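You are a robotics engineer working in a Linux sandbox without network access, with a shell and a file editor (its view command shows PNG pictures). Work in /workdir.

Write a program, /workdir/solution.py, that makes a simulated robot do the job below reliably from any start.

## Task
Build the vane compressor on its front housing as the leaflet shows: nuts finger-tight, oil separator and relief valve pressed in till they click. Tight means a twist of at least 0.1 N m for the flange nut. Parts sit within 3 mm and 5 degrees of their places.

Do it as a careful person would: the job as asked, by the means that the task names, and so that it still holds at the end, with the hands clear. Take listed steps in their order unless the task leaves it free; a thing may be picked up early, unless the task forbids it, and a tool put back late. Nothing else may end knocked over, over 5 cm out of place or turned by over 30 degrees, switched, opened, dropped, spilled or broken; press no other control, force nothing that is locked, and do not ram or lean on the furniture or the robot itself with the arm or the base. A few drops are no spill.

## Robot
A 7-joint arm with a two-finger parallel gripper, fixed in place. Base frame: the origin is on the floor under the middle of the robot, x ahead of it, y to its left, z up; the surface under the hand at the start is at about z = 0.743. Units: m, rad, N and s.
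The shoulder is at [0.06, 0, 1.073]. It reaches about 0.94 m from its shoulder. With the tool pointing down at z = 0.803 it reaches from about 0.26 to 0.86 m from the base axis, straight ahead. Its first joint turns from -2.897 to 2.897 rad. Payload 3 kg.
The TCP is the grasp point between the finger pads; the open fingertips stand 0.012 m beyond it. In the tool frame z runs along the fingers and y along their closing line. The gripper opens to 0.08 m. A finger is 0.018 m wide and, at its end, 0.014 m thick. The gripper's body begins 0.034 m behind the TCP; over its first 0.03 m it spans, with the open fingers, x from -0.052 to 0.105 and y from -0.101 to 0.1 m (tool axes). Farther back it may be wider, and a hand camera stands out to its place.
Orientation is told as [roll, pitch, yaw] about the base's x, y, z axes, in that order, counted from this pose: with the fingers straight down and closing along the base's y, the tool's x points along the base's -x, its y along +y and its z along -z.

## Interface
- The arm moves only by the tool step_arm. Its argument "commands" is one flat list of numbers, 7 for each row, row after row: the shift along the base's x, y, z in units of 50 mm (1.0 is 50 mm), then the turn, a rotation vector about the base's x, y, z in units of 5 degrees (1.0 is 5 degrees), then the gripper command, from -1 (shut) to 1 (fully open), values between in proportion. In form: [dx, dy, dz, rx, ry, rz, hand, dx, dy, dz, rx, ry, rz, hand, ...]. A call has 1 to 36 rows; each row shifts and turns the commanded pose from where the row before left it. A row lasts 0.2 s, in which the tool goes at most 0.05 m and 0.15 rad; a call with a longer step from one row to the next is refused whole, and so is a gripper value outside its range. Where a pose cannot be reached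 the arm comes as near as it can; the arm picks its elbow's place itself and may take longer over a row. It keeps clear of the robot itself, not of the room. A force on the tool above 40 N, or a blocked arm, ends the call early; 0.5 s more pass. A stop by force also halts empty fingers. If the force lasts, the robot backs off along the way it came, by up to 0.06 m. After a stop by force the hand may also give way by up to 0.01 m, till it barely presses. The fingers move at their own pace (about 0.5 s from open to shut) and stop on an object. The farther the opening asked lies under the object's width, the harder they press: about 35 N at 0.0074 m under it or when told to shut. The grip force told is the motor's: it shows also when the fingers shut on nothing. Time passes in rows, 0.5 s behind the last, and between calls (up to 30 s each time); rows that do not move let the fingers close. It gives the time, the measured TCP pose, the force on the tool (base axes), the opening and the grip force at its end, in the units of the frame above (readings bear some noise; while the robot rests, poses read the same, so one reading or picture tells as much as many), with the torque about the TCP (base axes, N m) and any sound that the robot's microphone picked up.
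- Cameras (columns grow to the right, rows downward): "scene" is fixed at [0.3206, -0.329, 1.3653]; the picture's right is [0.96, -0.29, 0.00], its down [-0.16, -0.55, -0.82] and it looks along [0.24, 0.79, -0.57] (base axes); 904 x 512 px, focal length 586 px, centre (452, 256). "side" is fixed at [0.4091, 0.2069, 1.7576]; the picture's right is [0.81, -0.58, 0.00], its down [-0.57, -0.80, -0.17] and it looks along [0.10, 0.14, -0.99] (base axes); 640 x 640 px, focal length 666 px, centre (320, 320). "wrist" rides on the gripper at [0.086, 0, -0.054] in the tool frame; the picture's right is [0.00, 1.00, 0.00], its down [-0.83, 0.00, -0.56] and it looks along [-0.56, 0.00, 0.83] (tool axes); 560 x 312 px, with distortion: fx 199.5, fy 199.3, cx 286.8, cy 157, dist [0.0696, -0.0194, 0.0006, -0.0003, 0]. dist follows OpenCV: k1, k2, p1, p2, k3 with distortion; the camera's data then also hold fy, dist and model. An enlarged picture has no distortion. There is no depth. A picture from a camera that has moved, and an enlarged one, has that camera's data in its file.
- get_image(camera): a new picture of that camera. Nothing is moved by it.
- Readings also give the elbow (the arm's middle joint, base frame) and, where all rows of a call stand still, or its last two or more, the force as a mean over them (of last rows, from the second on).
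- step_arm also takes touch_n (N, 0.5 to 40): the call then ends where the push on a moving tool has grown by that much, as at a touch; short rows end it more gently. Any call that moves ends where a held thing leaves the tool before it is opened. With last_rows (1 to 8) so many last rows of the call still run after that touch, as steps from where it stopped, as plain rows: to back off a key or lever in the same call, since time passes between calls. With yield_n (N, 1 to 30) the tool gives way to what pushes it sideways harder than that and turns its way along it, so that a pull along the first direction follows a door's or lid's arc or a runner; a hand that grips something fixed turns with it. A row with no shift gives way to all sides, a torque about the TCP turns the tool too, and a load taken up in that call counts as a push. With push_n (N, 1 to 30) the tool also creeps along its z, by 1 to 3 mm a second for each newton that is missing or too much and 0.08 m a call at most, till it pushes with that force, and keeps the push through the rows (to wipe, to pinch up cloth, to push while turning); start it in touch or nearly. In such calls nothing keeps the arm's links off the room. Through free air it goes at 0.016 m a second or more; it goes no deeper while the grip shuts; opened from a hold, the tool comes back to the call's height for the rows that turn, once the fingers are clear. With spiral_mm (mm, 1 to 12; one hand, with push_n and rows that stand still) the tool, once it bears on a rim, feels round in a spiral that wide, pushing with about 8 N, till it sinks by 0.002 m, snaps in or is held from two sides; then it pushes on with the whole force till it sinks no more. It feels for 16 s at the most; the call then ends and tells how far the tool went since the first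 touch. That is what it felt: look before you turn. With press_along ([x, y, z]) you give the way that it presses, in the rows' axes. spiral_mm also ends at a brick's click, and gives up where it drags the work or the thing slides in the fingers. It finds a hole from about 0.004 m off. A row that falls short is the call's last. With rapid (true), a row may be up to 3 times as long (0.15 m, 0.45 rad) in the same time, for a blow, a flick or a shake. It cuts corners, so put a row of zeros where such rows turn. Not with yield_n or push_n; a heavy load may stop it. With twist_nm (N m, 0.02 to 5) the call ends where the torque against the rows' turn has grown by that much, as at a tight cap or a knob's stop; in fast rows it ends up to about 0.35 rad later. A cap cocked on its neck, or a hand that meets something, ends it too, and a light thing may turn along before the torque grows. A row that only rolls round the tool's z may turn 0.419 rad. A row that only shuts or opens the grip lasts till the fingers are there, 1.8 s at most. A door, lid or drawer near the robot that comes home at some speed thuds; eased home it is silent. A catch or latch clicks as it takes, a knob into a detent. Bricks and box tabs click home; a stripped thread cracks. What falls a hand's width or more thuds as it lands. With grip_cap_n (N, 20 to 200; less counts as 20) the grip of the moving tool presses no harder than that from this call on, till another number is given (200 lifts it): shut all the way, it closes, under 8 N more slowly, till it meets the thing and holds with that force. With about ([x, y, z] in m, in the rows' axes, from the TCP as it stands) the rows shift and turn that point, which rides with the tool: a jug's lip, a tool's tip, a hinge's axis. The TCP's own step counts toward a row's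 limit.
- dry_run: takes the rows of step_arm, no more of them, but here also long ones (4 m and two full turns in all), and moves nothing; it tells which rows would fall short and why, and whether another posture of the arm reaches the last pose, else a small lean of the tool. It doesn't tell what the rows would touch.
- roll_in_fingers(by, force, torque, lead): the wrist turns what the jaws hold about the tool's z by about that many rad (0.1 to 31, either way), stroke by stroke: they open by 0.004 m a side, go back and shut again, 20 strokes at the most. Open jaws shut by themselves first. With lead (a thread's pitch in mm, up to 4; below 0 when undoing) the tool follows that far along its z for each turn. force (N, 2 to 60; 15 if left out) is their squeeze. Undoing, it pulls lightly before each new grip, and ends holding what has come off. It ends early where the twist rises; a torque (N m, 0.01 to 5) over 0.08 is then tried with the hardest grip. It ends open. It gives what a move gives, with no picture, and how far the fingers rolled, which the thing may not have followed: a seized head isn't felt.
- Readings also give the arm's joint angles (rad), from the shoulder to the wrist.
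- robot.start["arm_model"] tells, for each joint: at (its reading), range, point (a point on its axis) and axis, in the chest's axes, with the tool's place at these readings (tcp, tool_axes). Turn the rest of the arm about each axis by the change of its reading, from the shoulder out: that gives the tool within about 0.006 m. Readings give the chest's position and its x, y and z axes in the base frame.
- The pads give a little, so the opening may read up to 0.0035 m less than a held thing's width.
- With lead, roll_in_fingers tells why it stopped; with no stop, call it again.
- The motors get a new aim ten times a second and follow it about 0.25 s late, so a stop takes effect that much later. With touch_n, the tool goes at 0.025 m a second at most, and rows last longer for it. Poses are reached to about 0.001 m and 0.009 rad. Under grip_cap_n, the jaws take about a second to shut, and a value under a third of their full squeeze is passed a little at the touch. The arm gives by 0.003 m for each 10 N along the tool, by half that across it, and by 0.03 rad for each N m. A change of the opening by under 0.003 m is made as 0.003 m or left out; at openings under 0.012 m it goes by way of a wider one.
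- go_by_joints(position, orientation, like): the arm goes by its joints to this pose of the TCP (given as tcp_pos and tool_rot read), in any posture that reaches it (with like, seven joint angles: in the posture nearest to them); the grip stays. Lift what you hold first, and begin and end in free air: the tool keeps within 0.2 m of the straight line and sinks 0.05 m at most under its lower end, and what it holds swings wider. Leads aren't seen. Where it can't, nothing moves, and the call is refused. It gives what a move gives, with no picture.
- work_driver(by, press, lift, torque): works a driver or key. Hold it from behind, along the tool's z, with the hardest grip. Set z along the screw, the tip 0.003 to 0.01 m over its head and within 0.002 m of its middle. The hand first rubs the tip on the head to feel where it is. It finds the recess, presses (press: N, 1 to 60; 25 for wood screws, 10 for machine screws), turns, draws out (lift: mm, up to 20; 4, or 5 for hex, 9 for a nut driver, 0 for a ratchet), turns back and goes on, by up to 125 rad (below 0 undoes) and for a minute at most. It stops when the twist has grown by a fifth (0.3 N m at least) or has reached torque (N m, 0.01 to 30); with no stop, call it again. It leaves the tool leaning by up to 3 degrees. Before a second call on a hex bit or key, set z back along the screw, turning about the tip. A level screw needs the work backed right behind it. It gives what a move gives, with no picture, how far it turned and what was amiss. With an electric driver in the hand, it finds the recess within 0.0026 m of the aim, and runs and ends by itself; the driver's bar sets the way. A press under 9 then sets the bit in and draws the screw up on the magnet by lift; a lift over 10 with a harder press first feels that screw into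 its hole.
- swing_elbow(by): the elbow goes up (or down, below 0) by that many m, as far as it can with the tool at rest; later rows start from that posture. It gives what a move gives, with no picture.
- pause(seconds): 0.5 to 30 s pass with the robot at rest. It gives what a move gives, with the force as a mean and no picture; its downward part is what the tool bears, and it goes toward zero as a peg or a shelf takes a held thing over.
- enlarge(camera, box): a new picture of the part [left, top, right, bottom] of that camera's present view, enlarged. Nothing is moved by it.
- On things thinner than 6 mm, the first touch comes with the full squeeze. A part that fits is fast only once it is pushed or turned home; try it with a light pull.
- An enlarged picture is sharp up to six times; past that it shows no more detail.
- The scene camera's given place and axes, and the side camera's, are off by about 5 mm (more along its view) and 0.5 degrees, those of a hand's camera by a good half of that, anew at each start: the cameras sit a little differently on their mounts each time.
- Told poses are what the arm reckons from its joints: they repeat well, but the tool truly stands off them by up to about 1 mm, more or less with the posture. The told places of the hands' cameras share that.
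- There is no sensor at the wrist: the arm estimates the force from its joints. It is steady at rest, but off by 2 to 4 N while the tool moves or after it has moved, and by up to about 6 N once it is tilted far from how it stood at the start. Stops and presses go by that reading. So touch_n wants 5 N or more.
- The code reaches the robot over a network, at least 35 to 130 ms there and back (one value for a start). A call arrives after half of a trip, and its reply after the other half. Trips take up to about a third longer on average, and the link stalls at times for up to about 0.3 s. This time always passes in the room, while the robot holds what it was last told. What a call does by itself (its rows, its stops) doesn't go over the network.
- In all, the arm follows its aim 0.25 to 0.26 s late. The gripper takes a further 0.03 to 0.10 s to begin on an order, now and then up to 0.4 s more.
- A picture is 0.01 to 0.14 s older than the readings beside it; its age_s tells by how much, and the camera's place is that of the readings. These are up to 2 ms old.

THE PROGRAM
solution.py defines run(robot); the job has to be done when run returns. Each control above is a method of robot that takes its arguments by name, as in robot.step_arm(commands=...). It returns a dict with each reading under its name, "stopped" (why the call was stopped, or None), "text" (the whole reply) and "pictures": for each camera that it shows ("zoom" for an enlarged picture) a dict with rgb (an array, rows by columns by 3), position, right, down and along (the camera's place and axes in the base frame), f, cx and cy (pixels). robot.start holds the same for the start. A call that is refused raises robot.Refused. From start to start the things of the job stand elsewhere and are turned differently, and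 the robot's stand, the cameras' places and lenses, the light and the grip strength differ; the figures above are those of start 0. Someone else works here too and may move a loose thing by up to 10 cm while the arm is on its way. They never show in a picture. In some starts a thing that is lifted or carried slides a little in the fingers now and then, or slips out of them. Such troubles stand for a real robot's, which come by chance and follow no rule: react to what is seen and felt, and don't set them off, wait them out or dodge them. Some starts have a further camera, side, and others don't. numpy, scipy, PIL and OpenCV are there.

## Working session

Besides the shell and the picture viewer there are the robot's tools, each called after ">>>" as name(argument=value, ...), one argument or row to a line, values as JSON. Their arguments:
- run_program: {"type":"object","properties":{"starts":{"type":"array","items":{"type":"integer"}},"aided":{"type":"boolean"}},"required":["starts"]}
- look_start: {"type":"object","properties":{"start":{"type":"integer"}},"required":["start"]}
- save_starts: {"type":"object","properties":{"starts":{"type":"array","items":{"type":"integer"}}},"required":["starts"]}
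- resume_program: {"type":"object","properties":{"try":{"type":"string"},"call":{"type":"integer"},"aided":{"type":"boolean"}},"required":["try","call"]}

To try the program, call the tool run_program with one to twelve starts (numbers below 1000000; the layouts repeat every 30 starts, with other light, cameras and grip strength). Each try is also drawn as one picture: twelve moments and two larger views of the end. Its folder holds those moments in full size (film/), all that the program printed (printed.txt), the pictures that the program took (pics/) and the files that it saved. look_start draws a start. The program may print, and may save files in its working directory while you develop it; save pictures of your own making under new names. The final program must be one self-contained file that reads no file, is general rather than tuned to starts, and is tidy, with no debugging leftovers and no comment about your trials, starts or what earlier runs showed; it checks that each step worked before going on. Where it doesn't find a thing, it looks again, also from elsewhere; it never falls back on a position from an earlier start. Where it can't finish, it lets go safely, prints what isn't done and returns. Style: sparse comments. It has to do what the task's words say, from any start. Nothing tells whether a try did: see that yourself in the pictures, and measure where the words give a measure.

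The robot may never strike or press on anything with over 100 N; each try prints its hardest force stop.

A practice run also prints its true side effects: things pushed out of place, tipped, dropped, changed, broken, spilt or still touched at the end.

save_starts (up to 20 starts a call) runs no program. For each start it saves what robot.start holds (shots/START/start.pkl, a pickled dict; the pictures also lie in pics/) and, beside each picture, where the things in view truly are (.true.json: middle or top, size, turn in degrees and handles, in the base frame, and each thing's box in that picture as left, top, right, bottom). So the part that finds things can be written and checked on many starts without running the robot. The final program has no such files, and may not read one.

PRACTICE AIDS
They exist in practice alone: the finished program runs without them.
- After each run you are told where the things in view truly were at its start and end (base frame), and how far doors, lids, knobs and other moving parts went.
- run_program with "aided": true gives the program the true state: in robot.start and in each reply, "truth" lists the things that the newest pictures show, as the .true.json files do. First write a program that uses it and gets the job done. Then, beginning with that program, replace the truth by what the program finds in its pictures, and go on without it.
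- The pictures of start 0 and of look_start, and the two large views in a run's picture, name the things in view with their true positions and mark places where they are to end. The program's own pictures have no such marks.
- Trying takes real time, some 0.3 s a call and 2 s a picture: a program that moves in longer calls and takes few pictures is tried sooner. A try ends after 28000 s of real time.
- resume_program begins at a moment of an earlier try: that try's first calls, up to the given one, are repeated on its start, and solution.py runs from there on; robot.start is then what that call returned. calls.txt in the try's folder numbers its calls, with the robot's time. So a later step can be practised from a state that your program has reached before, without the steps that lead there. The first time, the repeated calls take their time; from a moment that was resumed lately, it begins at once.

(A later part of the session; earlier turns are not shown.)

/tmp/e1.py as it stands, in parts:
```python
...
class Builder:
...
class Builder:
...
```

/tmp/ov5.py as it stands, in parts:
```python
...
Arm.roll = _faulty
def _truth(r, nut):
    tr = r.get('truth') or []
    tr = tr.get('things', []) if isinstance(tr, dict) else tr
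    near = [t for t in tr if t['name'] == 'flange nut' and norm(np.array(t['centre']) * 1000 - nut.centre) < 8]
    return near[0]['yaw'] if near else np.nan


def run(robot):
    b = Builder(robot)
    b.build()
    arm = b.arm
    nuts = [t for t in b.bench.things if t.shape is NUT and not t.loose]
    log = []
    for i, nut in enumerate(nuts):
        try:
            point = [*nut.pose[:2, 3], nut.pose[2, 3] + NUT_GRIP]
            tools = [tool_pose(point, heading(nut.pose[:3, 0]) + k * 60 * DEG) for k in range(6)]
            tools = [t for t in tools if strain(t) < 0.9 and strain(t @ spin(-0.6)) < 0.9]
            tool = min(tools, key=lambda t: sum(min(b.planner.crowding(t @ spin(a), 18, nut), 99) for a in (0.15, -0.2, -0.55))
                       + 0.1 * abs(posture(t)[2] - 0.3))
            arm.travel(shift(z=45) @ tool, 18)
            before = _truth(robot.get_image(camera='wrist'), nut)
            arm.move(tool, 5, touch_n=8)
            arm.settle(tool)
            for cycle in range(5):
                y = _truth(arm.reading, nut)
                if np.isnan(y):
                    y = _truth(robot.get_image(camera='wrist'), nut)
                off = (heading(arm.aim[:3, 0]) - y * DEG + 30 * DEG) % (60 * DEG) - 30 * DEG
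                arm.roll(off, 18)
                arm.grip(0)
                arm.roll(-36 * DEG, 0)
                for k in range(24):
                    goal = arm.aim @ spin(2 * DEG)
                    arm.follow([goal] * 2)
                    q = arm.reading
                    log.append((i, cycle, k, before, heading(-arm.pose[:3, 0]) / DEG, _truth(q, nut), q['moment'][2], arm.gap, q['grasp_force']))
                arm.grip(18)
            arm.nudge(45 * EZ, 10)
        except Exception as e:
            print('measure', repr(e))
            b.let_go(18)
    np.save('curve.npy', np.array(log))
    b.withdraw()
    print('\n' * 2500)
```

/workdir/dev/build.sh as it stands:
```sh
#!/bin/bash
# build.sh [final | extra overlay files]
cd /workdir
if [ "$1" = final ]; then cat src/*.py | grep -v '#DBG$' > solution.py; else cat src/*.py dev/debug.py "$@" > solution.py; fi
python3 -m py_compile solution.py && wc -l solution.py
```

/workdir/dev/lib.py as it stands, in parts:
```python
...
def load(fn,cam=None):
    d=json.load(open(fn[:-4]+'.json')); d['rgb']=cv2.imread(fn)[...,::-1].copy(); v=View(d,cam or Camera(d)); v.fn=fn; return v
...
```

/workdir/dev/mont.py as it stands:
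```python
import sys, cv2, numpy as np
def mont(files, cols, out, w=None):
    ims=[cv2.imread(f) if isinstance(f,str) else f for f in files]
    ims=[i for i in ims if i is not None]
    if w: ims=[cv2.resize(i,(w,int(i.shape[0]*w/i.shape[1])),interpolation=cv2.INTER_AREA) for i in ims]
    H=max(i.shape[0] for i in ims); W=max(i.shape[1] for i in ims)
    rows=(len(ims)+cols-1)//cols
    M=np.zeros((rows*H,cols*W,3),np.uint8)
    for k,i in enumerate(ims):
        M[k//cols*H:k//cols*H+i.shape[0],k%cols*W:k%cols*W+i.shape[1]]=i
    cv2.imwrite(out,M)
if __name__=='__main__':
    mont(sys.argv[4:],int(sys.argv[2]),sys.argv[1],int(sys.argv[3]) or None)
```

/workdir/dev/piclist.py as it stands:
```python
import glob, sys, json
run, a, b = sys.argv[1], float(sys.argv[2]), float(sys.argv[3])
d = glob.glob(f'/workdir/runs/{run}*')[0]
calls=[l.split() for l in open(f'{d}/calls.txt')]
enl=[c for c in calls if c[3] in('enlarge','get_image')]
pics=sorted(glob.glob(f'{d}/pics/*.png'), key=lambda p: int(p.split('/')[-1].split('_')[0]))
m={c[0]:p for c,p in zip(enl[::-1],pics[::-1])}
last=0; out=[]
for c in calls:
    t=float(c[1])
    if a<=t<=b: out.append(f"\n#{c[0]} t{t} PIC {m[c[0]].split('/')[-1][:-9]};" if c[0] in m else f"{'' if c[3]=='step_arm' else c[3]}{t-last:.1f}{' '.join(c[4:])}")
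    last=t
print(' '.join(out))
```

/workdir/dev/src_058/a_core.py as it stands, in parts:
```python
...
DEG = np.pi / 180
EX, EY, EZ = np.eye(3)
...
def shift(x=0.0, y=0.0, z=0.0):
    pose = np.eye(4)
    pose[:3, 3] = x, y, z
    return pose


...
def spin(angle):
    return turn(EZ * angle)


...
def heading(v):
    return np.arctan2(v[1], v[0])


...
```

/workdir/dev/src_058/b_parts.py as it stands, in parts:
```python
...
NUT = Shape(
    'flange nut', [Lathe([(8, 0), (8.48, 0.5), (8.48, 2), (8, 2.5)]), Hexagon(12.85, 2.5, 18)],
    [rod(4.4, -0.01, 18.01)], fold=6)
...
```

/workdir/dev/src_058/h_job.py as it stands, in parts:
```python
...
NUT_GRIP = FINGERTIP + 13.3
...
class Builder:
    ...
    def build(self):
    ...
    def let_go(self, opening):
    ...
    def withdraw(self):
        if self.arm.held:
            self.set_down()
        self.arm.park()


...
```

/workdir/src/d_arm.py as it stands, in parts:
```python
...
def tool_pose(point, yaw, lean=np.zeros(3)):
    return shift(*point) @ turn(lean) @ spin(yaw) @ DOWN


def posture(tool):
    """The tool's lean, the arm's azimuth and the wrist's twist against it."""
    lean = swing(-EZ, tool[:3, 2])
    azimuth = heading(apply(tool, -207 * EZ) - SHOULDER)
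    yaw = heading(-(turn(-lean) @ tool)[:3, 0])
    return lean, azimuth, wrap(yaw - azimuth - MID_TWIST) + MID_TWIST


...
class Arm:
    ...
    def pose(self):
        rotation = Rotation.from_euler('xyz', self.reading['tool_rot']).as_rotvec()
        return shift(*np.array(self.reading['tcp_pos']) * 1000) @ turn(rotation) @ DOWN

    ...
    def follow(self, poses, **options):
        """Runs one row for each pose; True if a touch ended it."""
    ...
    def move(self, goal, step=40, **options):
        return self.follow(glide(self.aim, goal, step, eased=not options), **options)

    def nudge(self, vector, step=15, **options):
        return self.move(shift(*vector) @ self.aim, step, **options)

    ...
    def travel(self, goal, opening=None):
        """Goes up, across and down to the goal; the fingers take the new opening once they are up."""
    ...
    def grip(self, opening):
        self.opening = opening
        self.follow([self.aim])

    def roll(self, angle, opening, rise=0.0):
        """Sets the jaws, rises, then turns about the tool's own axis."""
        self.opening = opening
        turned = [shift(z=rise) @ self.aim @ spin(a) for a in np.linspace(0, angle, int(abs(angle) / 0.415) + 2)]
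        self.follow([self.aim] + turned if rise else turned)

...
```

```bash
cd /workdir; python3 - <<'EOF'
import numpy as np
np.set_printoptions(precision=2,suppress=True,linewidth=200)
for run in ('060_start931','060_start1089'):
    L=np.load(f'runs/{run}/curve.npy'); print(run)
    for i in range(4):
        M=L[L[:,0]==i]
        print(' left',M[0,3],'cycle ends',[(M[M[:,1]==c][-1,5].item(), round(M[M[:,1]==c][-1,7].item(),1)) for c in range(5)])
    a=(L[:,5]+30)%60-30
    base=L[L[:,2]<6,6].mean()
    print([(int(x),round(float(L[(a>=x-1)&(a<=x+1),6].mean()-base),2)) for x in range(int(np.nanmin(a))+1,int(np.nanmin(a))+26,3)])
EOF
grep -h "TRUTH flange" runs/04[35]_*/printed.txt | tail -0; sed -n '/def run_down/,/def finish/p' src/h_job.py | grep -v DBG
```

```text
060_start931
 left -51.0 cycle ends [(-50.0, 13.0), (-51.0, 12.8), (-50.0, 13.0), (-50.0, 12.8), (-54.0, 12.6)]
 left -51.0 cycle ends [(-54.0, 12.6), (-54.0, 12.8), (-55.0, 13.0), (-54.0, 13.0), (-55.0, 13.0)]
 left -111.0 cycle ends [(-116.0, 12.4), (-117.0, 12.8), (-117.0, 13.0), (-117.0, 13.0), (-117.0, 13.0)]
 left -51.0 cycle ends [(-55.0, 12.6), (-55.0, 12.8), (-55.0, 12.8), (-55.0, 12.8), (-55.0, 13.0)]
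[(-29, 0.03), (-26, -0.0), (-23, 0.01), (-20, -0.02), (-17, 0.02), (-14, nan), (-11, nan), (-8, nan), (-5, nan)]
060_start1089
 left -6.0 cycle ends [(-5.0, 12.9), (-5.0, 12.9), (-5.0, 12.9), (-5.0, 12.9), (-5.0, 12.9)]
 left -2.0 cycle ends [(-3.0, 12.7), (-3.0, 12.9), (-2.0, 12.9), (-3.0, 12.9), (-3.0, 12.9)]
 left -5.0 cycle ends [(-4.0, 13.0), (-5.0, 12.9), (-4.0, 12.9), (-4.0, 12.9), (-4.0, 12.9)]
 left -62.0 cycle ends [(-63.0, 12.7), (-63.0, 12.9), (-63.0, 12.9), (-62.0, 13.0), (-63.0, 12.9)]
[(-29, -0.0), (-26, nan), (-23, nan), (-20, nan), (-17, nan), (-14, nan), (-11, nan), (-8, nan), (-5, 0.35)]
    def run_down(self, nut, seat, free_turn):
        """Turns the gripped nut, at last in short steps, till it resists so that its corners pry the jaws apart.

        That takes the full squeeze times the width of a flat, over 0.2 N m.
        """
        arm = self.arm
        flats = np.clip(arm.gap, 11.5, 12.5)
        for _ in range(60):
            room = posture(arm.aim)[2] - STROKE_END
            if room < 0.25:
                give = arm.pose[2, 3] - arm.aim[2, 3]
                if give > 1:
                    arm.nudge(give * EZ)
                arm.roll(-STROKE, 20, turning_height(seat, free_turn) - arm.aim[2, 3])
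                room += STROKE
            angle = np.clip(free_turn, 0.25, room)
            free_turn -= angle
            arm.roll(angle, 0)
            if abs(arm.gap - flats) > 0.7:
                nut.slack = arm.gap < flats
                return

    def tighten(self, nut, seat, height):
        arm, free_turn = self.arm, (height - 1) * FREE_THREAD / seat.mouth
        point = [*nut.pose[:2, 3], turning_height(seat, free_turn)]
        tools = [tool_pose(point, heading(nut.pose[:3, 0]) + k * 60 * DEG) for k in range(6)]
        tool = min(tools, key=lambda t: abs(posture(t)[2] - 0.3))
        arm.travel(shift(z=height + 12) @ tool, 20)
        with suppress(Blocked):
            arm.move(tool, 5, touch_n=8)
            arm.grip(0)
            self.run_down(nut, seat, free_turn)
        self.let_go(20)

    def finish(self, part, seat):<stdin>:10: RuntimeWarning: Mean of empty slice.
numpy/_core/_methods.py:144: RuntimeWarning: invalid value encountered in scalar divide
  ret = ret.dtype.type(ret / rcount)
```

```bash
cd /workdir/dev; grep get_image ../runs/060_start931/calls.txt | sed -n '14,19p'; python3 resume.py 060_start931 16 16; python3 - <<'EOF'
s=open('/tmp/ov5.py').read()
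t=s[s.index('def _truth('):s.index('def run(')]
open('/tmp/ov6.py','w').write('\n'+t+'''
def run(robot):
    b = Builder(robot)
    b.build()
    arm = b.arm
    nuts = [t for t in b.bench.things if t.shape is NUT and not t.loose]
    def yaw(nut):
        y = _truth(arm.reading, nut)
        return _truth(robot.get_image(camera='wrist'), nut) if np.isnan(y) else y
    def square(nut):
        arm.roll((heading(arm.aim[:3, 0]) - yaw(nut) * DEG + 30 * DEG) % (60 * DEG) - 30 * DEG, 18)
        arm.grip(0)
    def until(step, rise, rows=1):
        flats = np.clip(arm.gap, 11.5, 12.5)
        for _ in range(int(1.15 / step) + 1):
            arm.follow([arm.aim @ spin(a) for a in np.linspace(0, step, rows + 1)])
            if arm.gap - flats > rise: break
    for i, nut in enumerate(nuts):
        try:
            point = [*nut.pose[:2, 3], nut.pose[2, 3] + NUT_GRIP]
            tools = [tool_pose(point, heading(nut.pose[:3, 0]) + k * 60 * DEG) for k in range(6)]
            tool = min(tools, key=lambda t: abs(posture(t)[2] - 0.3))
            arm.travel(shift(z=45) @ tool, 18)
            print('nut', i, 'left', _truth(robot.get_image(camera='wrist'), nut))
            arm.move(tool, 5, touch_n=8)
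            for name, args in [('A', (0.25, 0.7)), ('B', (0.06, 0.7)), ('C', (0.06, 1.3)), ('G', (0.2, 0.7, 10)), ('H', (0.12, 0.7))] * 2:
                square(nut)
                arm.roll(-22 * DEG, 0)
                out = []
                for k in range(2):
                    if k: square(nut)
                    until(*args)
                    out += [(yaw(nut) + 30) % 60 - 30, round(arm.gap, 1)]
                    arm.grip(18)
                    out += [(yaw(nut) + 30) % 60 - 30, '|']
                print('  ', name, *out, round(arm.pose[2, 3] - point[2], 1))
            arm.nudge(45 * EZ, 10)
        except Exception as e:
            print('measure', repr(e))
            b.let_go(18)
    b.withdraw()
''')
EOF
./build.sh /tmp/ov.py /tmp/ov6.py
```

```text
527 873.3 s get_image
572 961.6 s get_image
663 1109.4 s get_image
666 1112.2 s get_image
811 1254.8 s get_image
956 1398.7 s get_image
[]
2412 solution.py
```

>>> resume_program(
  try="060_start931",
  call=663,
  aided=true,
)

```text
start 931: the program ran to its end; ended at 1864 s after 692 calls; force stops 2, the hardest at 40 N; side effects: none; picture: runs/061_start931/film.png
truly, at the start (base frame, m): needle bearing middle [0.83, 0.036, 0.74], turned 88.0 degrees; needle bearing middle [0.543, 0.042, 0.74], turned -103.0 degrees; oval cylinder middle [0.603, 0.139, 0.752], turned 85.0 degrees; slotted rotor middle [0.365, -0.196, 0.784], turned 38.0 degrees; vane middle [0.487, -0.318, 0.757], turned -12.0 degrees; vane middle [0.481, -0.343, 0.757], turned -12.0 degrees; vane middle [0.476, -0.369, 0.757], turned -12.0 degrees; vane middle [0.47, -0.394, 0.757], turned -12.0 degrees; vane middle [0.465, -0.42, 0.757], turned -12.0 degrees; valve sleeve middle [0.561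, -0.489, 0.752], turned -2.0 degrees; valve sleeve middle [0.588, 0.012, 0.752], turned 16.0 degrees; end plate middle [0.729, -0.027, 0.745], turned -106.0 degrees; flange nut middle [0.584, -0.058, 0.741], turned -146.0 degrees; flange nut middle [0.492, -0.098, 0.741], turned -97.0 degrees; flange nut middle [0.471, -0.152, 0.741], turned -126.0 degrees; flange nut middle [0.478, -0.2, 0.741], turned -64.0 degrees
truly, at the end (base frame, m): needle bearing middle [0.61, -0.185, 0.786], turned 93.0 degrees; needle bearing middle [0.61, -0.186, 0.852], turned -104.0 degrees; oval cylinder middle [0.61, -0.185, 0.814], turned -102.0 degrees; slotted rotor middle [0.61, -0.186, 0.808], turned 41.0 degrees; vane middle [0.628, -0.187, 0.814], turned -31.0 degrees; vane middle [0.614, -0.203, 0.814], turned -102.0 degrees; vane middle [0.594, -0.195, 0.814], turned -173.0 degrees; vane middle [0.617, -0.169, 0.814], turned 42.0 degrees; vane middle [0.596, -0.174, 0.814], turned 113.0 degrees; valve sleeve middle [0.572, -0.177, 0.814], turned -4.0 degrees; valve sleeve middle [0.649, -0.193, 0.814], turned 106.0 degrees; end plate middle [0.61, -0.185, 0.847], turned -102.0 degrees; flange nut middle [0.638, -0.215, 0.857], turned -55.0 degrees; flange nut middle [0.59, -0.149, 0.857], turned -54.0 degrees; flange nut middle [0.647, -0.169, 0.857], turned -117.0 degrees; flange nut middle [0.577, -0.21, 0.857], turned -56.0 degrees
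[1241s #0] resumed [ 0.12 -0.47 -0.41]
[1241s #0] checkpoint 16 [-0.145, 0.281, -0.243, 2.183, 0.106, 0.693, -0.358]
nut 0 left -51.0
   A 9.0 13.7 9.0 | 9.0 13.2 9.0 | -0.3
   B 10.0 13.0 10.0 | 9.0 13.0 9.0 | -0.5
   C 9.0 13.7 9.0 | 8.0 13.7 8.0 | -0.2
   G 10.0 13.0 10.0 | 9.0 13.7 9.0 | -0.9
   H 10.0 13.0 10.0 | 9.0 13.0 9.0 | -0.7
   A 9.0 13.7 9.0 | 9.0 13.2 9.0 | -0.3
   B 5.0 13.2 5.0 | 4.0 13.0 4.0 | -0.3
   C 4.0 13.7 4.0 | 3.0 13.7 3.0 | 0.2
   G 5.0 13.0 5.0 | 4.0 13.7 4.0 | -0.3
   H 4.0 13.0 4.0 | 4.0 13.0 4.0 | -0.6
nut 1 left -51.0
   A 6.0 13.4 6.0 | 5.0 13.2 5.0 | -0.7
   B 6.0 13.0 5.0 | 5.0 13.0 5.0 | -0.6
   C 5.0 13.7 5.0 | 5.0 13.7 5.0 | -0.0
   G 6.0 13.0 6.0 | 5.0 13.7 5.0 | -0.4
   H 6.0 13.0 6.0 | 5.0 13.0 5.0 | -0.2
   A 5.0 13.7 5.0 | 5.0 13.2 5.0 | -0.4
   B 6.0 13.0 6.0 | 5.0 13.0 5.0 | -0.3
   C 5.0 13.7 5.0 | 5.0 13.7 5.0 | -0.3
   G 6.0 13.2 6.0 | 5.0 13.0 5.0 | -0.3
   H 6.0 13.0 6.0 | 5.0 13.0 5.0 | 0.3
nut 2 left -111.0
   A 3.0 13.2 3.0 | 3.0 13.2 3.0 | -0.2
   B 3.0 13.0 3.0 | 3.0 13.0 3.0 | -0.2
   C 3.0 13.7 3.0 | 2.0 13.7 2.0 | -0.5
   G 3.0 13.2 3.0 | 3.0 13.0 3.0 | -0.7
   H 3.0 13.0 3.0 | 3.0 13.2 3.0 | -0.0
   A 3.0 13.7 3.0 | 3.0 13.2 3.0 | -0.5
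   B 3.0 13.0 3.0 | 2.0 13.2 2.0 | -0.1
   C 3.0 13.7 3.0 | 2.0 13.7 2.0 | -0.3
   G 3.0 13.2 3.0 | 3.0 13.0 3.0 | -0.3
   H 3.0 13.0 3.0 | 3.0 13.2 3.0 | -0.6
[3000s #0] off course [0.08 0.15 0.09] [0.   0.   0.02]
nut 3 left -51.0
   A 5.0 13.2 5.0 | 5.0 13.0 5.0 | -0.3
   B 5.0 13.0 5.0 | 4.0 13.0 4.0 | -0.4
   C 4.0 13.7 4.0 | 3.0 13.7 3.0 | -0.2
   G 5.0 13.2 5.0 | 4.0 13.7 4.0 | -0.0
   H 5.0 13.0 5.0 | 4.0 13.0 4.0 | -0.4
   A 4.0 13.7 4.0 | 4.0 13.2 4.0 | -0.1
   B 5.0 13.0 5.0 | 4.0 13.0 4.0 | -0.1
   C 4.0 13.7 4.0 | 4.0 13.7 4.0 | -0.1
   G 5.0 13.0 5.0 | 4.0 13.7 4.0 | -0.3
   H 5.0 13.0 5.0 | 4.0 13.0 4.0 | -0.2
```

```bash
cd /workdir/dev; python3 resume.py 060_start931 16 18; python3 - <<'EOF'
s=open('/tmp/ov5.py').read()
t=s[s.index('def _truth('):s.index('            for cycle in range')]
open('/tmp/ov7.py','w').write('\n'+t+'''            arm.roll((heading(arm.aim[:3, 0]) - before * DEG + 30 * DEG) % (60 * DEG) - 30 * DEG, 18)
            arm.grip(0)
            g, out = arm.gap, []
            for a in (0, 5, 5, 5):
                arm.roll(a * DEG, 0)
                q = robot.pause(seconds=2)
                out.append((_truth(arm.reading, nut), round(arm.gap - g, 1), q['moment'][2], arm.reading['moment'][2]))
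            print('CHECK nut', i, 'left', before, out)
            arm.grip(18)
            arm.nudge(45 * EZ, 10)
        except Exception as e:
            print('measure', repr(e))
            b.let_go(18)
    b.withdraw()
    print('\\n' * 2500)
''')
EOF
./build.sh /tmp/ov.py /tmp/ov7.py
```

```text
[]
2403 solution.py
```

>>> resume_program(
  try="060_start931",
  call=663,
  aided=true,
)

```text
start 931: the program ran to its end; ended at 1298 s after 132 calls; force stops 0; side effects: none; picture: runs/062_start931/film.png
truly, at the start (base frame, m): needle bearing middle [0.83, 0.036, 0.74], turned 88.0 degrees; needle bearing middle [0.543, 0.042, 0.74], turned -103.0 degrees; oval cylinder middle [0.603, 0.139, 0.752], turned 85.0 degrees; slotted rotor middle [0.365, -0.196, 0.784], turned 38.0 degrees; vane middle [0.487, -0.318, 0.757], turned -12.0 degrees; vane middle [0.481, -0.343, 0.757], turned -12.0 degrees; vane middle [0.476, -0.369, 0.757], turned -12.0 degrees; vane middle [0.47, -0.394, 0.757], turned -12.0 degrees; vane middle [0.465, -0.42, 0.757], turned -12.0 degrees; valve sleeve middle [0.561, -0.489, 0.752], turned -2.0 degrees; valve sleeve middle [0.588, 0.012, 0.752], turned 16.0 degrees; end plate middle [0.729, -0.027, 0.745], turned -106.0 degrees; flange nut middle [0.584, -0.058, 0.741], turned -146.0 degrees; flange nut middle [0.492, -0.098, 0.741], turned -97.0 degrees; flange nut middle [0.471, -0.152, 0.741], turned -126.0 degrees; flange nut middle [0.478, -0.2, 0.741], turned -64.0 degrees
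truly, at the end (base frame, m): needle bearing middle [0.61, -0.186, 0.852], turned -103.0 degrees; oval cylinder middle [0.61, -0.185, 0.814], turned -102.0 degrees; slotted rotor middle [0.61, -0.186, 0.808], turned 41.0 degrees; end plate middle [0.61, -0.185, 0.847], turned -102.0 degrees; flange nut middle [0.638, -0.215, 0.857], turned -52.0 degrees; flange nut middle [0.59, -0.149, 0.857], turned -52.0 degrees; flange nut middle [0.647, -0.169, 0.857], turned -112.0 degrees; flange nut middle [0.577, -0.21, 0.857], turned -52.0 degrees; oil separator middle [0.643, -0.192, 0.862], turned -101.0 degrees; relief valve middle [0.576, -0.178, 0.859], turned -69.0 degrees; vane rack middle [0.546, -0.385, 0.754], turned -102.0 degrees
```

```bash
cd /workdir; grep -E "CHECK|heard|measure" runs/062_start931/printed.txt | cut -c1-220; grep -v "^ *<" runs/060_start931/printed.txt | grep -B9 -m1 "ODD FORCE" | cut -c1-190 | head -5;  grep -v "^ *<" runs/060_start931/printed.txt | grep -E "pressed to|led in" | cut -c1-90 | awk '{$1="";$2=""; printf "%s;", $0}'
```

```text
[55s #0] heard snap
[142s #0] heard snap
CHECK nut 0 left -51.0 [(-51.0, 0.0, 0.04, -0.03), (-51.0, 0.2, 0.42, 0.44), (-51.0, 0.6, 0.32, 0.47), (-51.0, 1.0, 0.16, 0.24)]
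CHECK nut 1 left -51.0 [(-51.0, 0.0, 0.18, 0.21), (-51.0, 0.2, 0.3, 0.41), (-51.0, 0.6, 0.34, 0.4), (-51.0, 1.0, 0.32, 0.41)]
CHECK nut 2 left -111.0 [(-111.0, 0.0, 0.05, -0.03), (-111.0, 0.2, 0.29, 0.33), (-112.0, 0.4, 0.27, 0.28), (-112.0, 0.8, 0.32, 0.4)]
CHECK nut 3 left -51.0 [(-51.0, 0.0, 0.06, 0.06), (-51.0, 0.2, 0.26, 0.33), (-51.0, 0.4, 0.17, 0.32), (-52.0, 1.0, 0.06, 0.1)]
[243s #0]   TRUTH slotted rotor [-0.3  0.4 14.5] 144.0 0 [-37.51  66.49]
[243s #0] ===== vane 3 247.8
[246s #0] plan 1.19 Seat True part (233.8,-92.4,-57.0) yaw 89.7 tilt 0.0 grasp (2.3,0.0,30.5) yaw 0.0 tilt 0.0 12 lean 0 strain 0
[250s #0]   recheck 0.68 [ 0.09  0.44 -0.  ] 1.0
[252s #0]   settled 0 [-0.25 -0.18 -0.75] [0.06 0.29 0.18]
  led in 1.5 of 2.5 False [-1. 0.4 3.5] [ 0.13 -0.12];  pressed to 0.2;  led in 61.7 of 61.4 False [-1.2 -0.2 -1. ] [-0.86 -0.14];  led in 39.3 of 40.0 False [-2.7 -0.1 2.5] [ 0.18 -0.4 ];  led in 16.3 of 15.0 False [-0.9 0. -0.2] [-0.3 -0.16];  pressed to 0.4;  led in 15.6 of 15.0 False [-1.7 -0.8 -0.7] [-0.13 0.17];  pressed to 1.1;  led in 15.6 of 15.0 False [-0.6 0.3 0.9] [0.28 0.33];  pressed to 0.6;  led in 16.3 of 15.0 False [-0.7 -0.9 -0.8] [-0.23 -0.43];  pressed to 0.6;  led in 16.3 of 15.0 False [-0.9 -1. -0.1] [-0.19 0.42];  pressed to 0.5;  led in 23.0 of 22.0 False [ 0.1 -0.4 0.7] [ 0.05 -0.02];  led in 16.2 of 15.0 False [-0.9 -0.6 -0.7] [ 0.53 -0.24];  led in 5.7 of 26.0 True [-1.9 -1.3 -3.7] [-0.35 -0.03];  led in 1.6 of 2.5 False [-0.7 1.8 3.7] [ 0.23 -0.29];  pressed to 0.5;  led in -0.3 of 1.5 True [-1.9 0.7 0. ] [-0.08 0.51];  led in -0.4 of 1.5 False [-4.7 2.4 4.8] [0.24 0.57];  led in -0.3 of 1.5 False [-3.1 0.8 3.7] [0.34 0.54];  led in -0.2 of 1.5 False [-2.2 1. 3.5] [0.25 0.32];
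```

```bash
cd /workdir; dev/build.sh final; grep -n -E "DBG|note\(|show\(|checkpoint|desc\(|open\(|truth|pickle" solution.py; awk 'length>120' solution.py | wc -l; diff dev/final_058.py solution.py | grep '^>' ; cp solution.py dev/final_063.py; rm -rf dev/src_063; cp -r src dev/src_063
```

```text
2254 solution.py
0
>     def roll(self, angle, opening, rise=0.0):
>         """Sets the jaws, rises, then turns about the tool's own axis."""
>         turned = [shift(z=rise) @ self.aim @ spin(a) for a in np.linspace(0, angle, int(abs(angle) / 0.415) + 2)]
>         self.follow([self.aim] + turned if rise else turned)
> def turning_height(seat, free_turn):
>     """A nut is turned by its top end, so that the open fingers pass over the plate's boss."""
>     return seat.pose[2, 3] + NUT_GRIP + np.clip(free_turn * seat.mouth / FREE_THREAD, 0, 2.5)
> 
> 
>         with suppress(Blocked):
>             arm.grip(0)
>                         with suppress(Blocked):
>                             self.fasten(part, seat)
>                 give = arm.pose[2, 3] - arm.aim[2, 3]
>                 if give > 1:
>                     arm.nudge(give * EZ)
>                 arm.roll(-STROKE, 20, turning_height(seat, free_turn) - arm.aim[2, 3])
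>         arm, free_turn = self.arm, (height - 1) * FREE_THREAD / seat.mouth
>         point = [*nut.pose[:2, 3], turning_height(seat, free_turn)]
>         with suppress(Blocked):
>             arm.move(tool, 5, touch_n=8)
>             arm.grip(0)
>             self.run_down(nut, seat, free_turn)
>         self.let_go(20)
```

>>> run_program(
  starts=[1154,1185,1216,1247],
)

```text
start 1154: the program ran to its end; ended at 1246 s after 756 calls; force stops 1, the hardest at 40 N; side effects: none; picture: runs/063_start1154/film.png
truly, at the start (base frame, m): needle bearing middle [0.7, 0.077, 0.755], turned 42.0 degrees; needle bearing middle [0.508, 0.065, 0.755], turned -70.0 degrees; oval cylinder middle [0.416, -0.13, 0.767], turned -116.0 degrees; slotted rotor middle [0.54, -0.355, 0.799], turned 134.0 degrees; vane middle [0.634, -0.225, 0.771], turned 1.0 degrees; vane middle [0.635, -0.25, 0.771], turned 1.0 degrees; vane middle [0.636, -0.276, 0.771], turned 1.0 degrees; vane middle [0.636, -0.302, 0.771], turned 1.0 degrees; vane middle [0.637, -0.328, 0.771], turned 1.0 degrees; valve sleeve middle [0.73, -0.379, 0.766], turned -97.0 degrees; valve sleeve middle [0.6, 0.019, 0.766], turned -136.0 degrees; end plate middle [0.696, 0.19, 0.76], turned -62.0 degrees; flange nut middle [0.673, 0.028, 0.756], turned -107.0 degrees; flange nut middle [0.552, -0.059, 0.756], turned 178.0 degrees; flange nut middle [0.518, -0.035, 0.756], turned -81.0 degrees; flange nut middle [0.515, -0.178, 0.756], turned -75.0 degrees
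truly, at the end (base frame, m): needle bearing middle [0.664, -0.085, 0.801], turned 44.0 degrees; needle bearing middle [0.664, -0.085, 0.867], turned -68.0 degrees; oval cylinder middle [0.664, -0.085, 0.829], turned -92.0 degrees; slotted rotor middle [0.664, -0.085, 0.823], turned 125.0 degrees; vane middle [0.672, -0.101, 0.829], turned -90.0 degrees; vane middle [0.651, -0.097, 0.828], turned -162.0 degrees; vane middle [0.648, -0.076, 0.829], turned 125.0 degrees; vane middle [0.682, -0.083, 0.829], turned -19.0 degrees; vane middle [0.667, -0.067, 0.828], turned 53.0 degrees; valve sleeve middle [0.625, -0.085, 0.828], turned -96.0 degrees; valve sleeve middle [0.704, -0.086, 0.828], turned -160.0 degrees; end plate middle [0.664, -0.085, 0.862], turned -91.0 degrees; flange nut middle [0.636, -0.116, 0.872], turned -104.0 degrees; flange nut middle [0.638, -0.053, 0.872], turned -164.0 degrees; flange nut middle [0.696, -0.109, 0.872], turned -45.0 degrees; flange nut middle [0.698, -0.062, 0.872], turned -44.0 degrees
the grip on the vane failed
the vane slipped out of the fingers
the end plate slipped out of the fingers
The compressor is built.

start 1185: the program ran to its end; ended at 1225 s after 742 calls; force stops 1, the hardest at 40 N; side effects: none; picture: runs/063_start1185/film.png
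truly, at the start (base frame, m): needle bearing middle [0.7, 0.133, 0.755], turned 175.0 degrees; needle bearing middle [0.781, 0.259, 0.755], turned -171.0 degrees; oval cylinder middle [0.654, 0.256, 0.767], turned 36.0 degrees; slotted rotor middle [0.798, -0.001, 0.799], turned -20.0 degrees; vane middle [0.555, -0.135, 0.771], turned -10.0 degrees; vane middle [0.551, -0.16, 0.771], turned -10.0 degrees; vane middle [0.546, -0.186, 0.771], turned -10.0 degrees; vane middle [0.541, -0.211, 0.771], turned -10.0 degrees; vane middle [0.536, -0.237, 0.771], turned -10.0 degrees; valve sleeve middle [0.769, -0.27, 0.766], turned 97.0 degrees; valve sleeve middle [0.488, -0.109, 0.766], turned -51.0 degrees; end plate middle [0.786, 0.116, 0.76], turned -101.0 degrees; flange nut middle [0.522, 0.052, 0.756], turned -132.0 degrees; flange nut middle [0.581, 0.005, 0.756], turned -85.0 degrees; flange nut middle [0.54, -0.031, 0.756], turned -111.0 degrees; flange nut middle [0.528, -0.082, 0.756], turned -112.0 degrees
truly, at the end (base frame, m): needle bearing middle [0.686, -0.026, 0.801], turned 129.0 degrees; needle bearing middle [0.686, -0.026, 0.867], turned -169.0 degrees; oval cylinder middle [0.686, -0.026, 0.829], turned -100.0 degrees; slotted rotor middle [0.686, -0.026, 0.823], turned -28.0 degrees; vane middle [0.691, -0.043, 0.828], turned -99.0 degrees; vane middle [0.704, -0.027, 0.829], turned 153.0 degrees; vane middle [0.671, -0.036, 0.828], turned -171.0 degrees; vane middle [0.672, -0.015, 0.829], turned 116.0 degrees; vane middle [0.692, -0.009, 0.828], turned 44.0 degrees; valve sleeve middle [0.647, -0.019, 0.828], turned -171.0 degrees; valve sleeve middle [0.725, -0.033, 0.828], turned 98.0 degrees; end plate middle [0.686, -0.026, 0.862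], turned -100.0 degrees; flange nut middle [0.715, -0.054, 0.872], turned -175.0 degrees; flange nut middle [0.665, 0.01, 0.872], turned -54.0 degrees; flange nut middle [0.723, -0.008, 0.872], turned -115.0 degrees; flange nut middle [0.654, -0.052, 0.872], turned -55.0 degrees
the vane slipped out of the fingers
stopped in row 2: the force on the tool passed its limit at 40 N (the readings are from after the stop); the commanded pose is now the measured one
The compressor is built.

start 1216: the program ran to its end; ended at 1394 s after 831 calls; force stops 0; side effects: none; picture: runs/063_start1216/film.png
truly, at the start (base frame, m): needle bearing middle [0.785, 0.533, 0.756], turned 171.0 degrees; needle bearing middle [0.641, 0.498, 0.756], turned 79.0 degrees; oval cylinder middle [0.451, 0.386, 0.768], turned 155.0 degrees; slotted rotor middle [0.433, 0.142, 0.8], turned 101.0 degrees; vane middle [0.545, -0.015, 0.773], turned 0.0 degrees; vane middle [0.545, -0.041, 0.773], turned 0.0 degrees; vane middle [0.545, -0.067, 0.773], turned 0.0 degrees; vane middle [0.545, -0.093, 0.773], turned 0.0 degrees; vane middle [0.545, -0.119, 0.773], turned 0.0 degrees; valve sleeve middle [0.717, 0.069, 0.768], turned 121.0 degrees; valve sleeve middle [0.774, 0.054, 0.768], turned 141.0 degrees; end plate middle [0.668, 0.333, 0.761], turned -47.0 degrees; flange nut middle [0.52, 0.235, 0.757], turned -76.0 degrees; flange nut middle [0.535, 0.198, 0.757], turned -85.0 degrees; flange nut middle [0.486, 0.174, 0.757], turned -97.0 degrees; flange nut middle [0.585, 0.049, 0.757], turned 35.0 degrees
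truly, at the end (base frame, m): needle bearing middle [0.631, 0.169, 0.868], turned 111.0 degrees; needle bearing middle [0.631, 0.169, 0.802], turned 71.0 degrees; oval cylinder middle [0.631, 0.169, 0.83], turned -80.0 degrees; slotted rotor middle [0.631, 0.169, 0.824], turned 69.0 degrees; vane middle [0.648, 0.176, 0.83], turned -3.0 degrees; vane middle [0.643, 0.156, 0.83], turned -75.0 degrees; vane middle [0.622, 0.154, 0.83], turned -147.0 degrees; vane middle [0.614, 0.173, 0.83], turned 141.0 degrees; vane middle [0.63, 0.187, 0.83], turned 69.0 degrees; valve sleeve middle [0.593, 0.163, 0.83], turned 131.0 degrees; valve sleeve middle [0.67, 0.176, 0.83], turned -93.0 degrees; end plate middle [0.631, 0.169, 0.863], turned -80.0 degrees; flange nut middle [0.668, 0.151, 0.873], turned -159.0 degrees; flange nut middle [0.61, 0.134, 0.873], turned -92.0 degrees; flange nut middle [0.66, 0.198, 0.873], turned 85.0 degrees; flange nut middle [0.6, 0.195, 0.873], turned 28.0 degrees
the needle bearing lay where the fingers cannot take it
the relief valve is not on its seat
The compressor is built.

start 1247: the program ran to its end; ended at 1158 s after 689 calls; force stops 0; side effects: none; picture: runs/063_start1247/film.png
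truly, at the start (base frame, m): needle bearing middle [0.81, 0.259, 0.74], turned -78.0 degrees; needle bearing middle [0.805, 0.353, 0.74], turned -1.0 degrees; oval cylinder middle [0.494, 0.123, 0.753], turned -174.0 degrees; slotted rotor middle [0.764, 0.001, 0.785], turned 45.0 degrees; vane middle [0.554, -0.083, 0.757], turned -4.0 degrees; vane middle [0.553, -0.109, 0.757], turned -4.0 degrees; vane middle [0.551, -0.135, 0.757], turned -4.0 degrees; vane middle [0.549, -0.161, 0.757], turned -4.0 degrees; vane middle [0.547, -0.187, 0.757], turned -4.0 degrees; valve sleeve middle [0.49, -0.007, 0.752], turned -9.0 degrees; valve sleeve middle [0.842, 0.043, 0.752], turned -53.0 degrees; end plate middle [0.561, 0.29, 0.746], turned -100.0 degrees; flange nut middle [0.658, 0.205, 0.742], turned 123.0 degrees; flange nut middle [0.562, 0.038, 0.742], turned -109.0 degrees; flange nut middle [0.673, -0.019, 0.742], turned -64.0 degrees; flange nut middle [0.603, 0.119, 0.742], turned -99.0 degrees
truly, at the end (base frame, m): needle bearing middle [0.713, 0.083, 0.787], turned 91.0 degrees; needle bearing middle [0.714, 0.083, 0.853], turned 1.0 degrees; oval cylinder middle [0.713, 0.083, 0.815], turned -92.0 degrees; slotted rotor middle [0.713, 0.083, 0.809], turned 53.0 degrees; vane middle [0.721, 0.066, 0.814], turned -90.0 degrees; vane middle [0.7, 0.071, 0.814], turned -164.0 degrees; vane middle [0.697, 0.092, 0.814], turned 125.0 degrees; vane middle [0.717, 0.101, 0.814], turned 53.0 degrees; valve sleeve middle [0.753, 0.082, 0.814], turned 142.0 degrees; valve sleeve middle [0.673, 0.084, 0.814], turned 16.0 degrees; end plate middle [0.713, 0.084, 0.848], turned -91.0 degrees; flange nut middle [0.686, 0.053, 0.858], turned -163.0 degrees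; flange nut middle [0.687, 0.115, 0.858], turned -103.0 degrees; flange nut middle [0.746, 0.059, 0.858], turned -103.0 degrees; flange nut middle [0.747, 0.106, 0.858], turned -104.0 degrees; oil separator middle [0.747, 0.083, 0.863], turned -76.0 degrees
the vane slipped out of the fingers
the flange nut slipped out of the fingers
The compressor is built.
```

```bash
cd /workdir/dev; python3 piclist.py 063_start1247 520 720 | grep -o "t[0-9.]* PIC [0-9]*" | tr '\n' ' '; PYTHONPATH=.:$PYTHONPATH python3 mont.py /tmp/m2.png 4 420 $(for r in 063_start1154 063_start1185 063_start1216 063_start1247; do ls ../runs/$r/pics/*.png | sort -t/ -k5 -n | tail -1; done) $(for k in $(python3 piclist.py 063_start1247 560 660 | grep -o "PIC [0-9]*" | cut -c5- | head -12); do ls ../runs/063_start1247/pics/${k}_*.png; done)
```

```text
t532.1 PIC 369 t540.0 PIC 375 t545.6 PIC 378 t557.5 PIC 385 t565.9 PIC 392 t572.8 PIC 397 t583.5 PIC 405 t597.0 PIC 418 t613.6 PIC 431 t617.7 PIC 433 t627.3 PIC 441 t700.8 PIC 477 t705.1 PIC 479 t714.1 PIC 486 
```

View /tmp/m2.png

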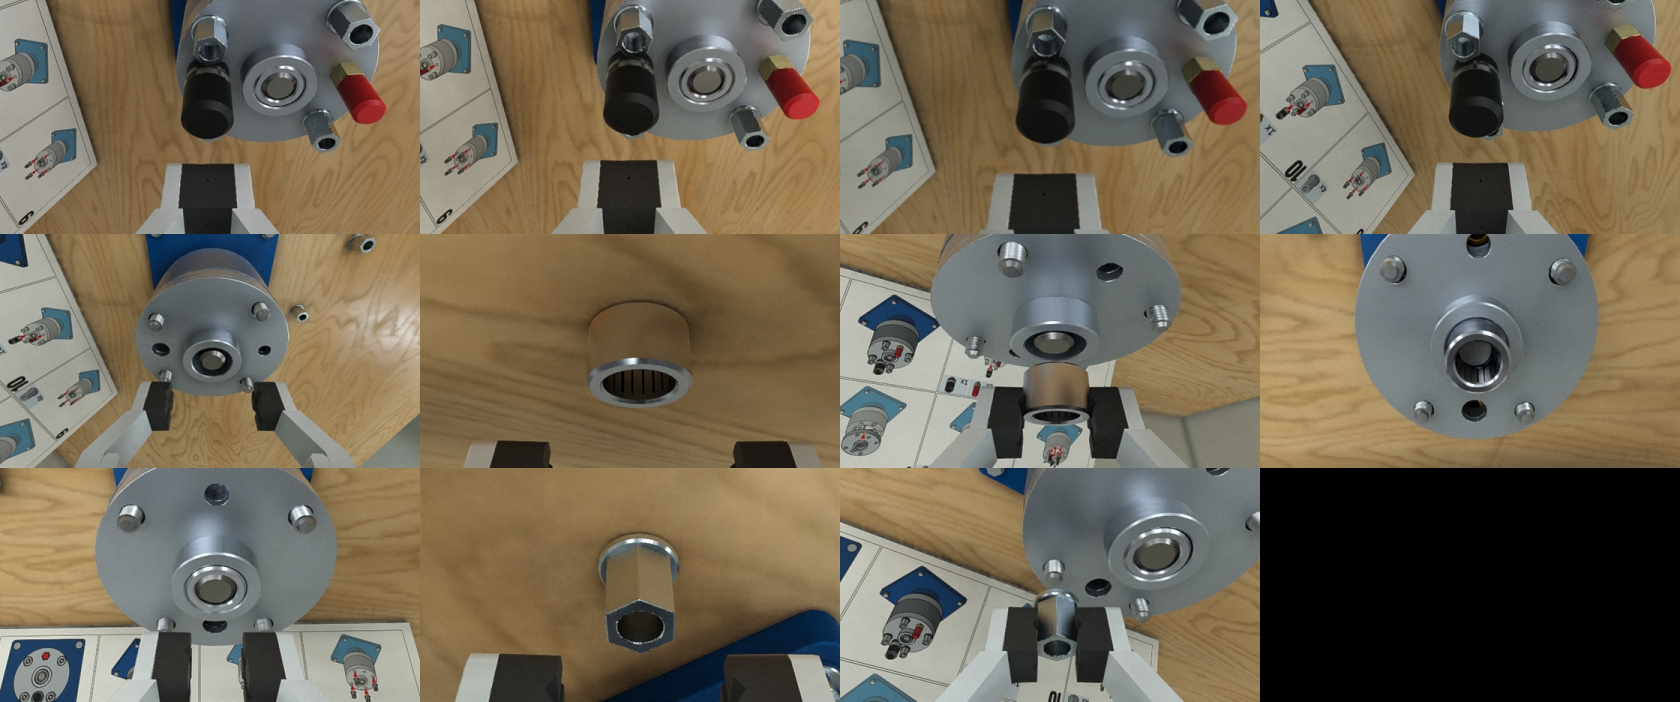

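```bash
cd /workdir; cmp solution.py dev/final_063.py && echo same; ls runs | tail -8; ls runs/063_start1247/pics | sort -n | awk -F_ '$1>=330 && $1<=400'
```

```text
same
060_start1089
060_start931
061_start931
062_start931
063_start1154
063_start1185
063_start1216
063_start1247
332_zoom.json
332_zoom.png
341_zoom.json
341_zoom.png
349_zoom.json
349_zoom.png
358_zoom.json
358_zoom.png
361_zoom.json
361_zoom.png
369_zoom.json
369_zoom.png
375_zoom.json
375_zoom.png
378_zoom.json
378_zoom.png
385_zoom.json
385_zoom.png
392_zoom.json
392_zoom.png
397_zoom.json
397_zoom.png
```

```bash
cd /workdir/dev; PYTHONPATH=.:$PYTHONPATH python3 mont.py /tmp/m2.png 4 480 $(for n in 341 349 358 361 369 375 378 385; do echo ../runs/063_start1247/pics/${n}_zoom.png; done); cat ../runs/063_start1247/printed.txt | tail -20
```

```text
the vane slipped out of the fingers
the flange nut slipped out of the fingers
The compressor is built.
```

View /tmp/m2.png

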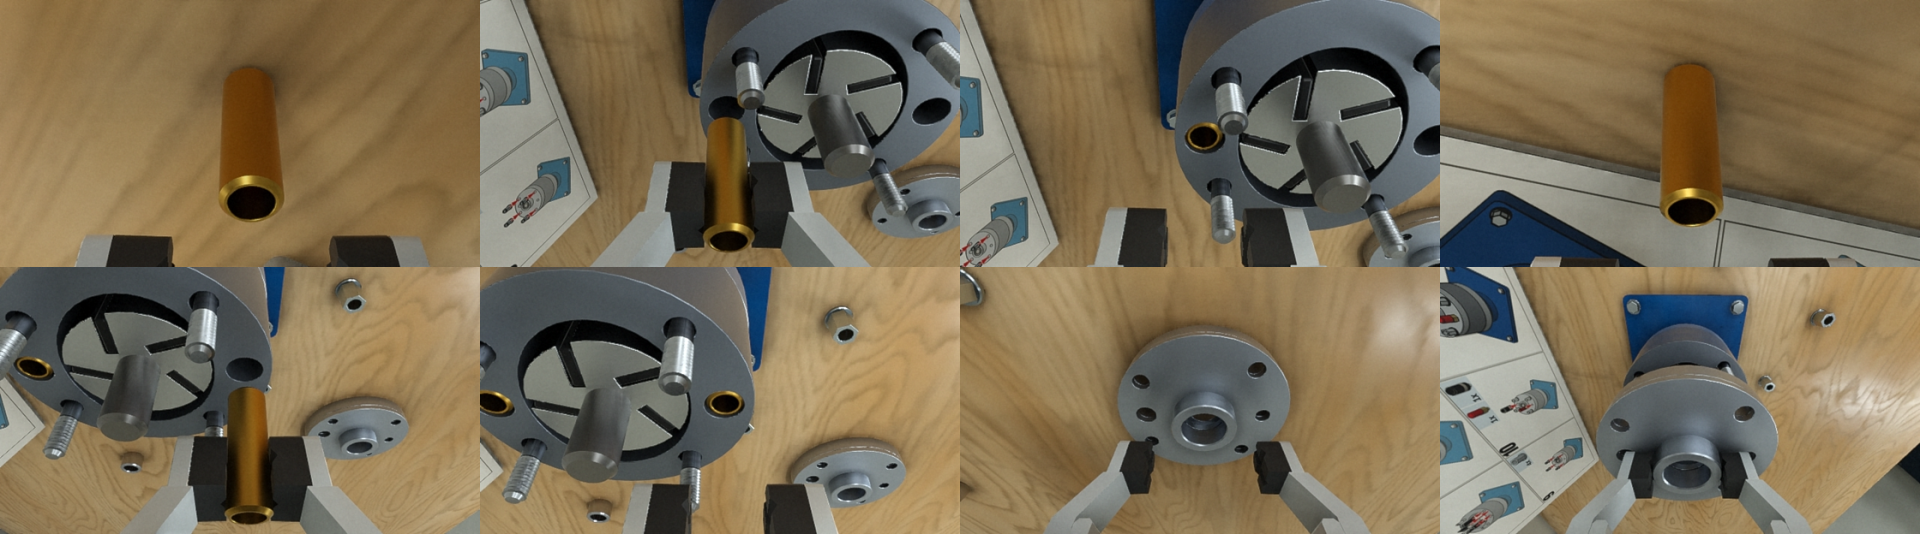

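View /workdir/runs/063_start1247/pics/358_zoom.png

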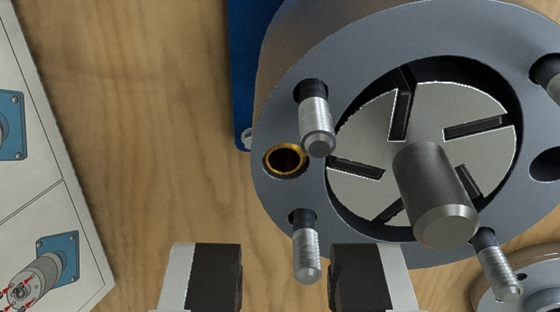

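```bash
cd /workdir; ls runs/063_start1247; ls runs/063_start1247/pics | sort -n | awk -F_ '$1>=250 && $1<=340' | grep png
```

```text
calls.txt
film
film.png
pics
printed.txt
solution.py
254_zoom.png
263_zoom.png
274_zoom.png
283_zoom.png
291_zoom.png
302_zoom.png
311_zoom.png
319_zoom.png
332_zoom.png
```

```bash
cd /workdir; python3 - <<'E'
from PIL import Image
import numpy as np
def c(n,box):
    im=Image.open(f'runs/063_start1247/pics/{n}_zoom.png').convert('RGB').crop(box)
    im=im.resize((760,int(760*im.size[1]/im.size[0])),Image.LANCZOS)
    a=np.asarray(im)/255.
    return Image.fromarray((a**0.5*255).astype('uint8'))
a=c(358,(310,45,530,245)); b=c(375,(40,50,260,250))
m=Image.new('RGB',(1520,700)); m.paste(a,(0,0)); m.paste(b,(760,0)); m.save('/tmp/m3.png')
E
```

```text
(no output)
```

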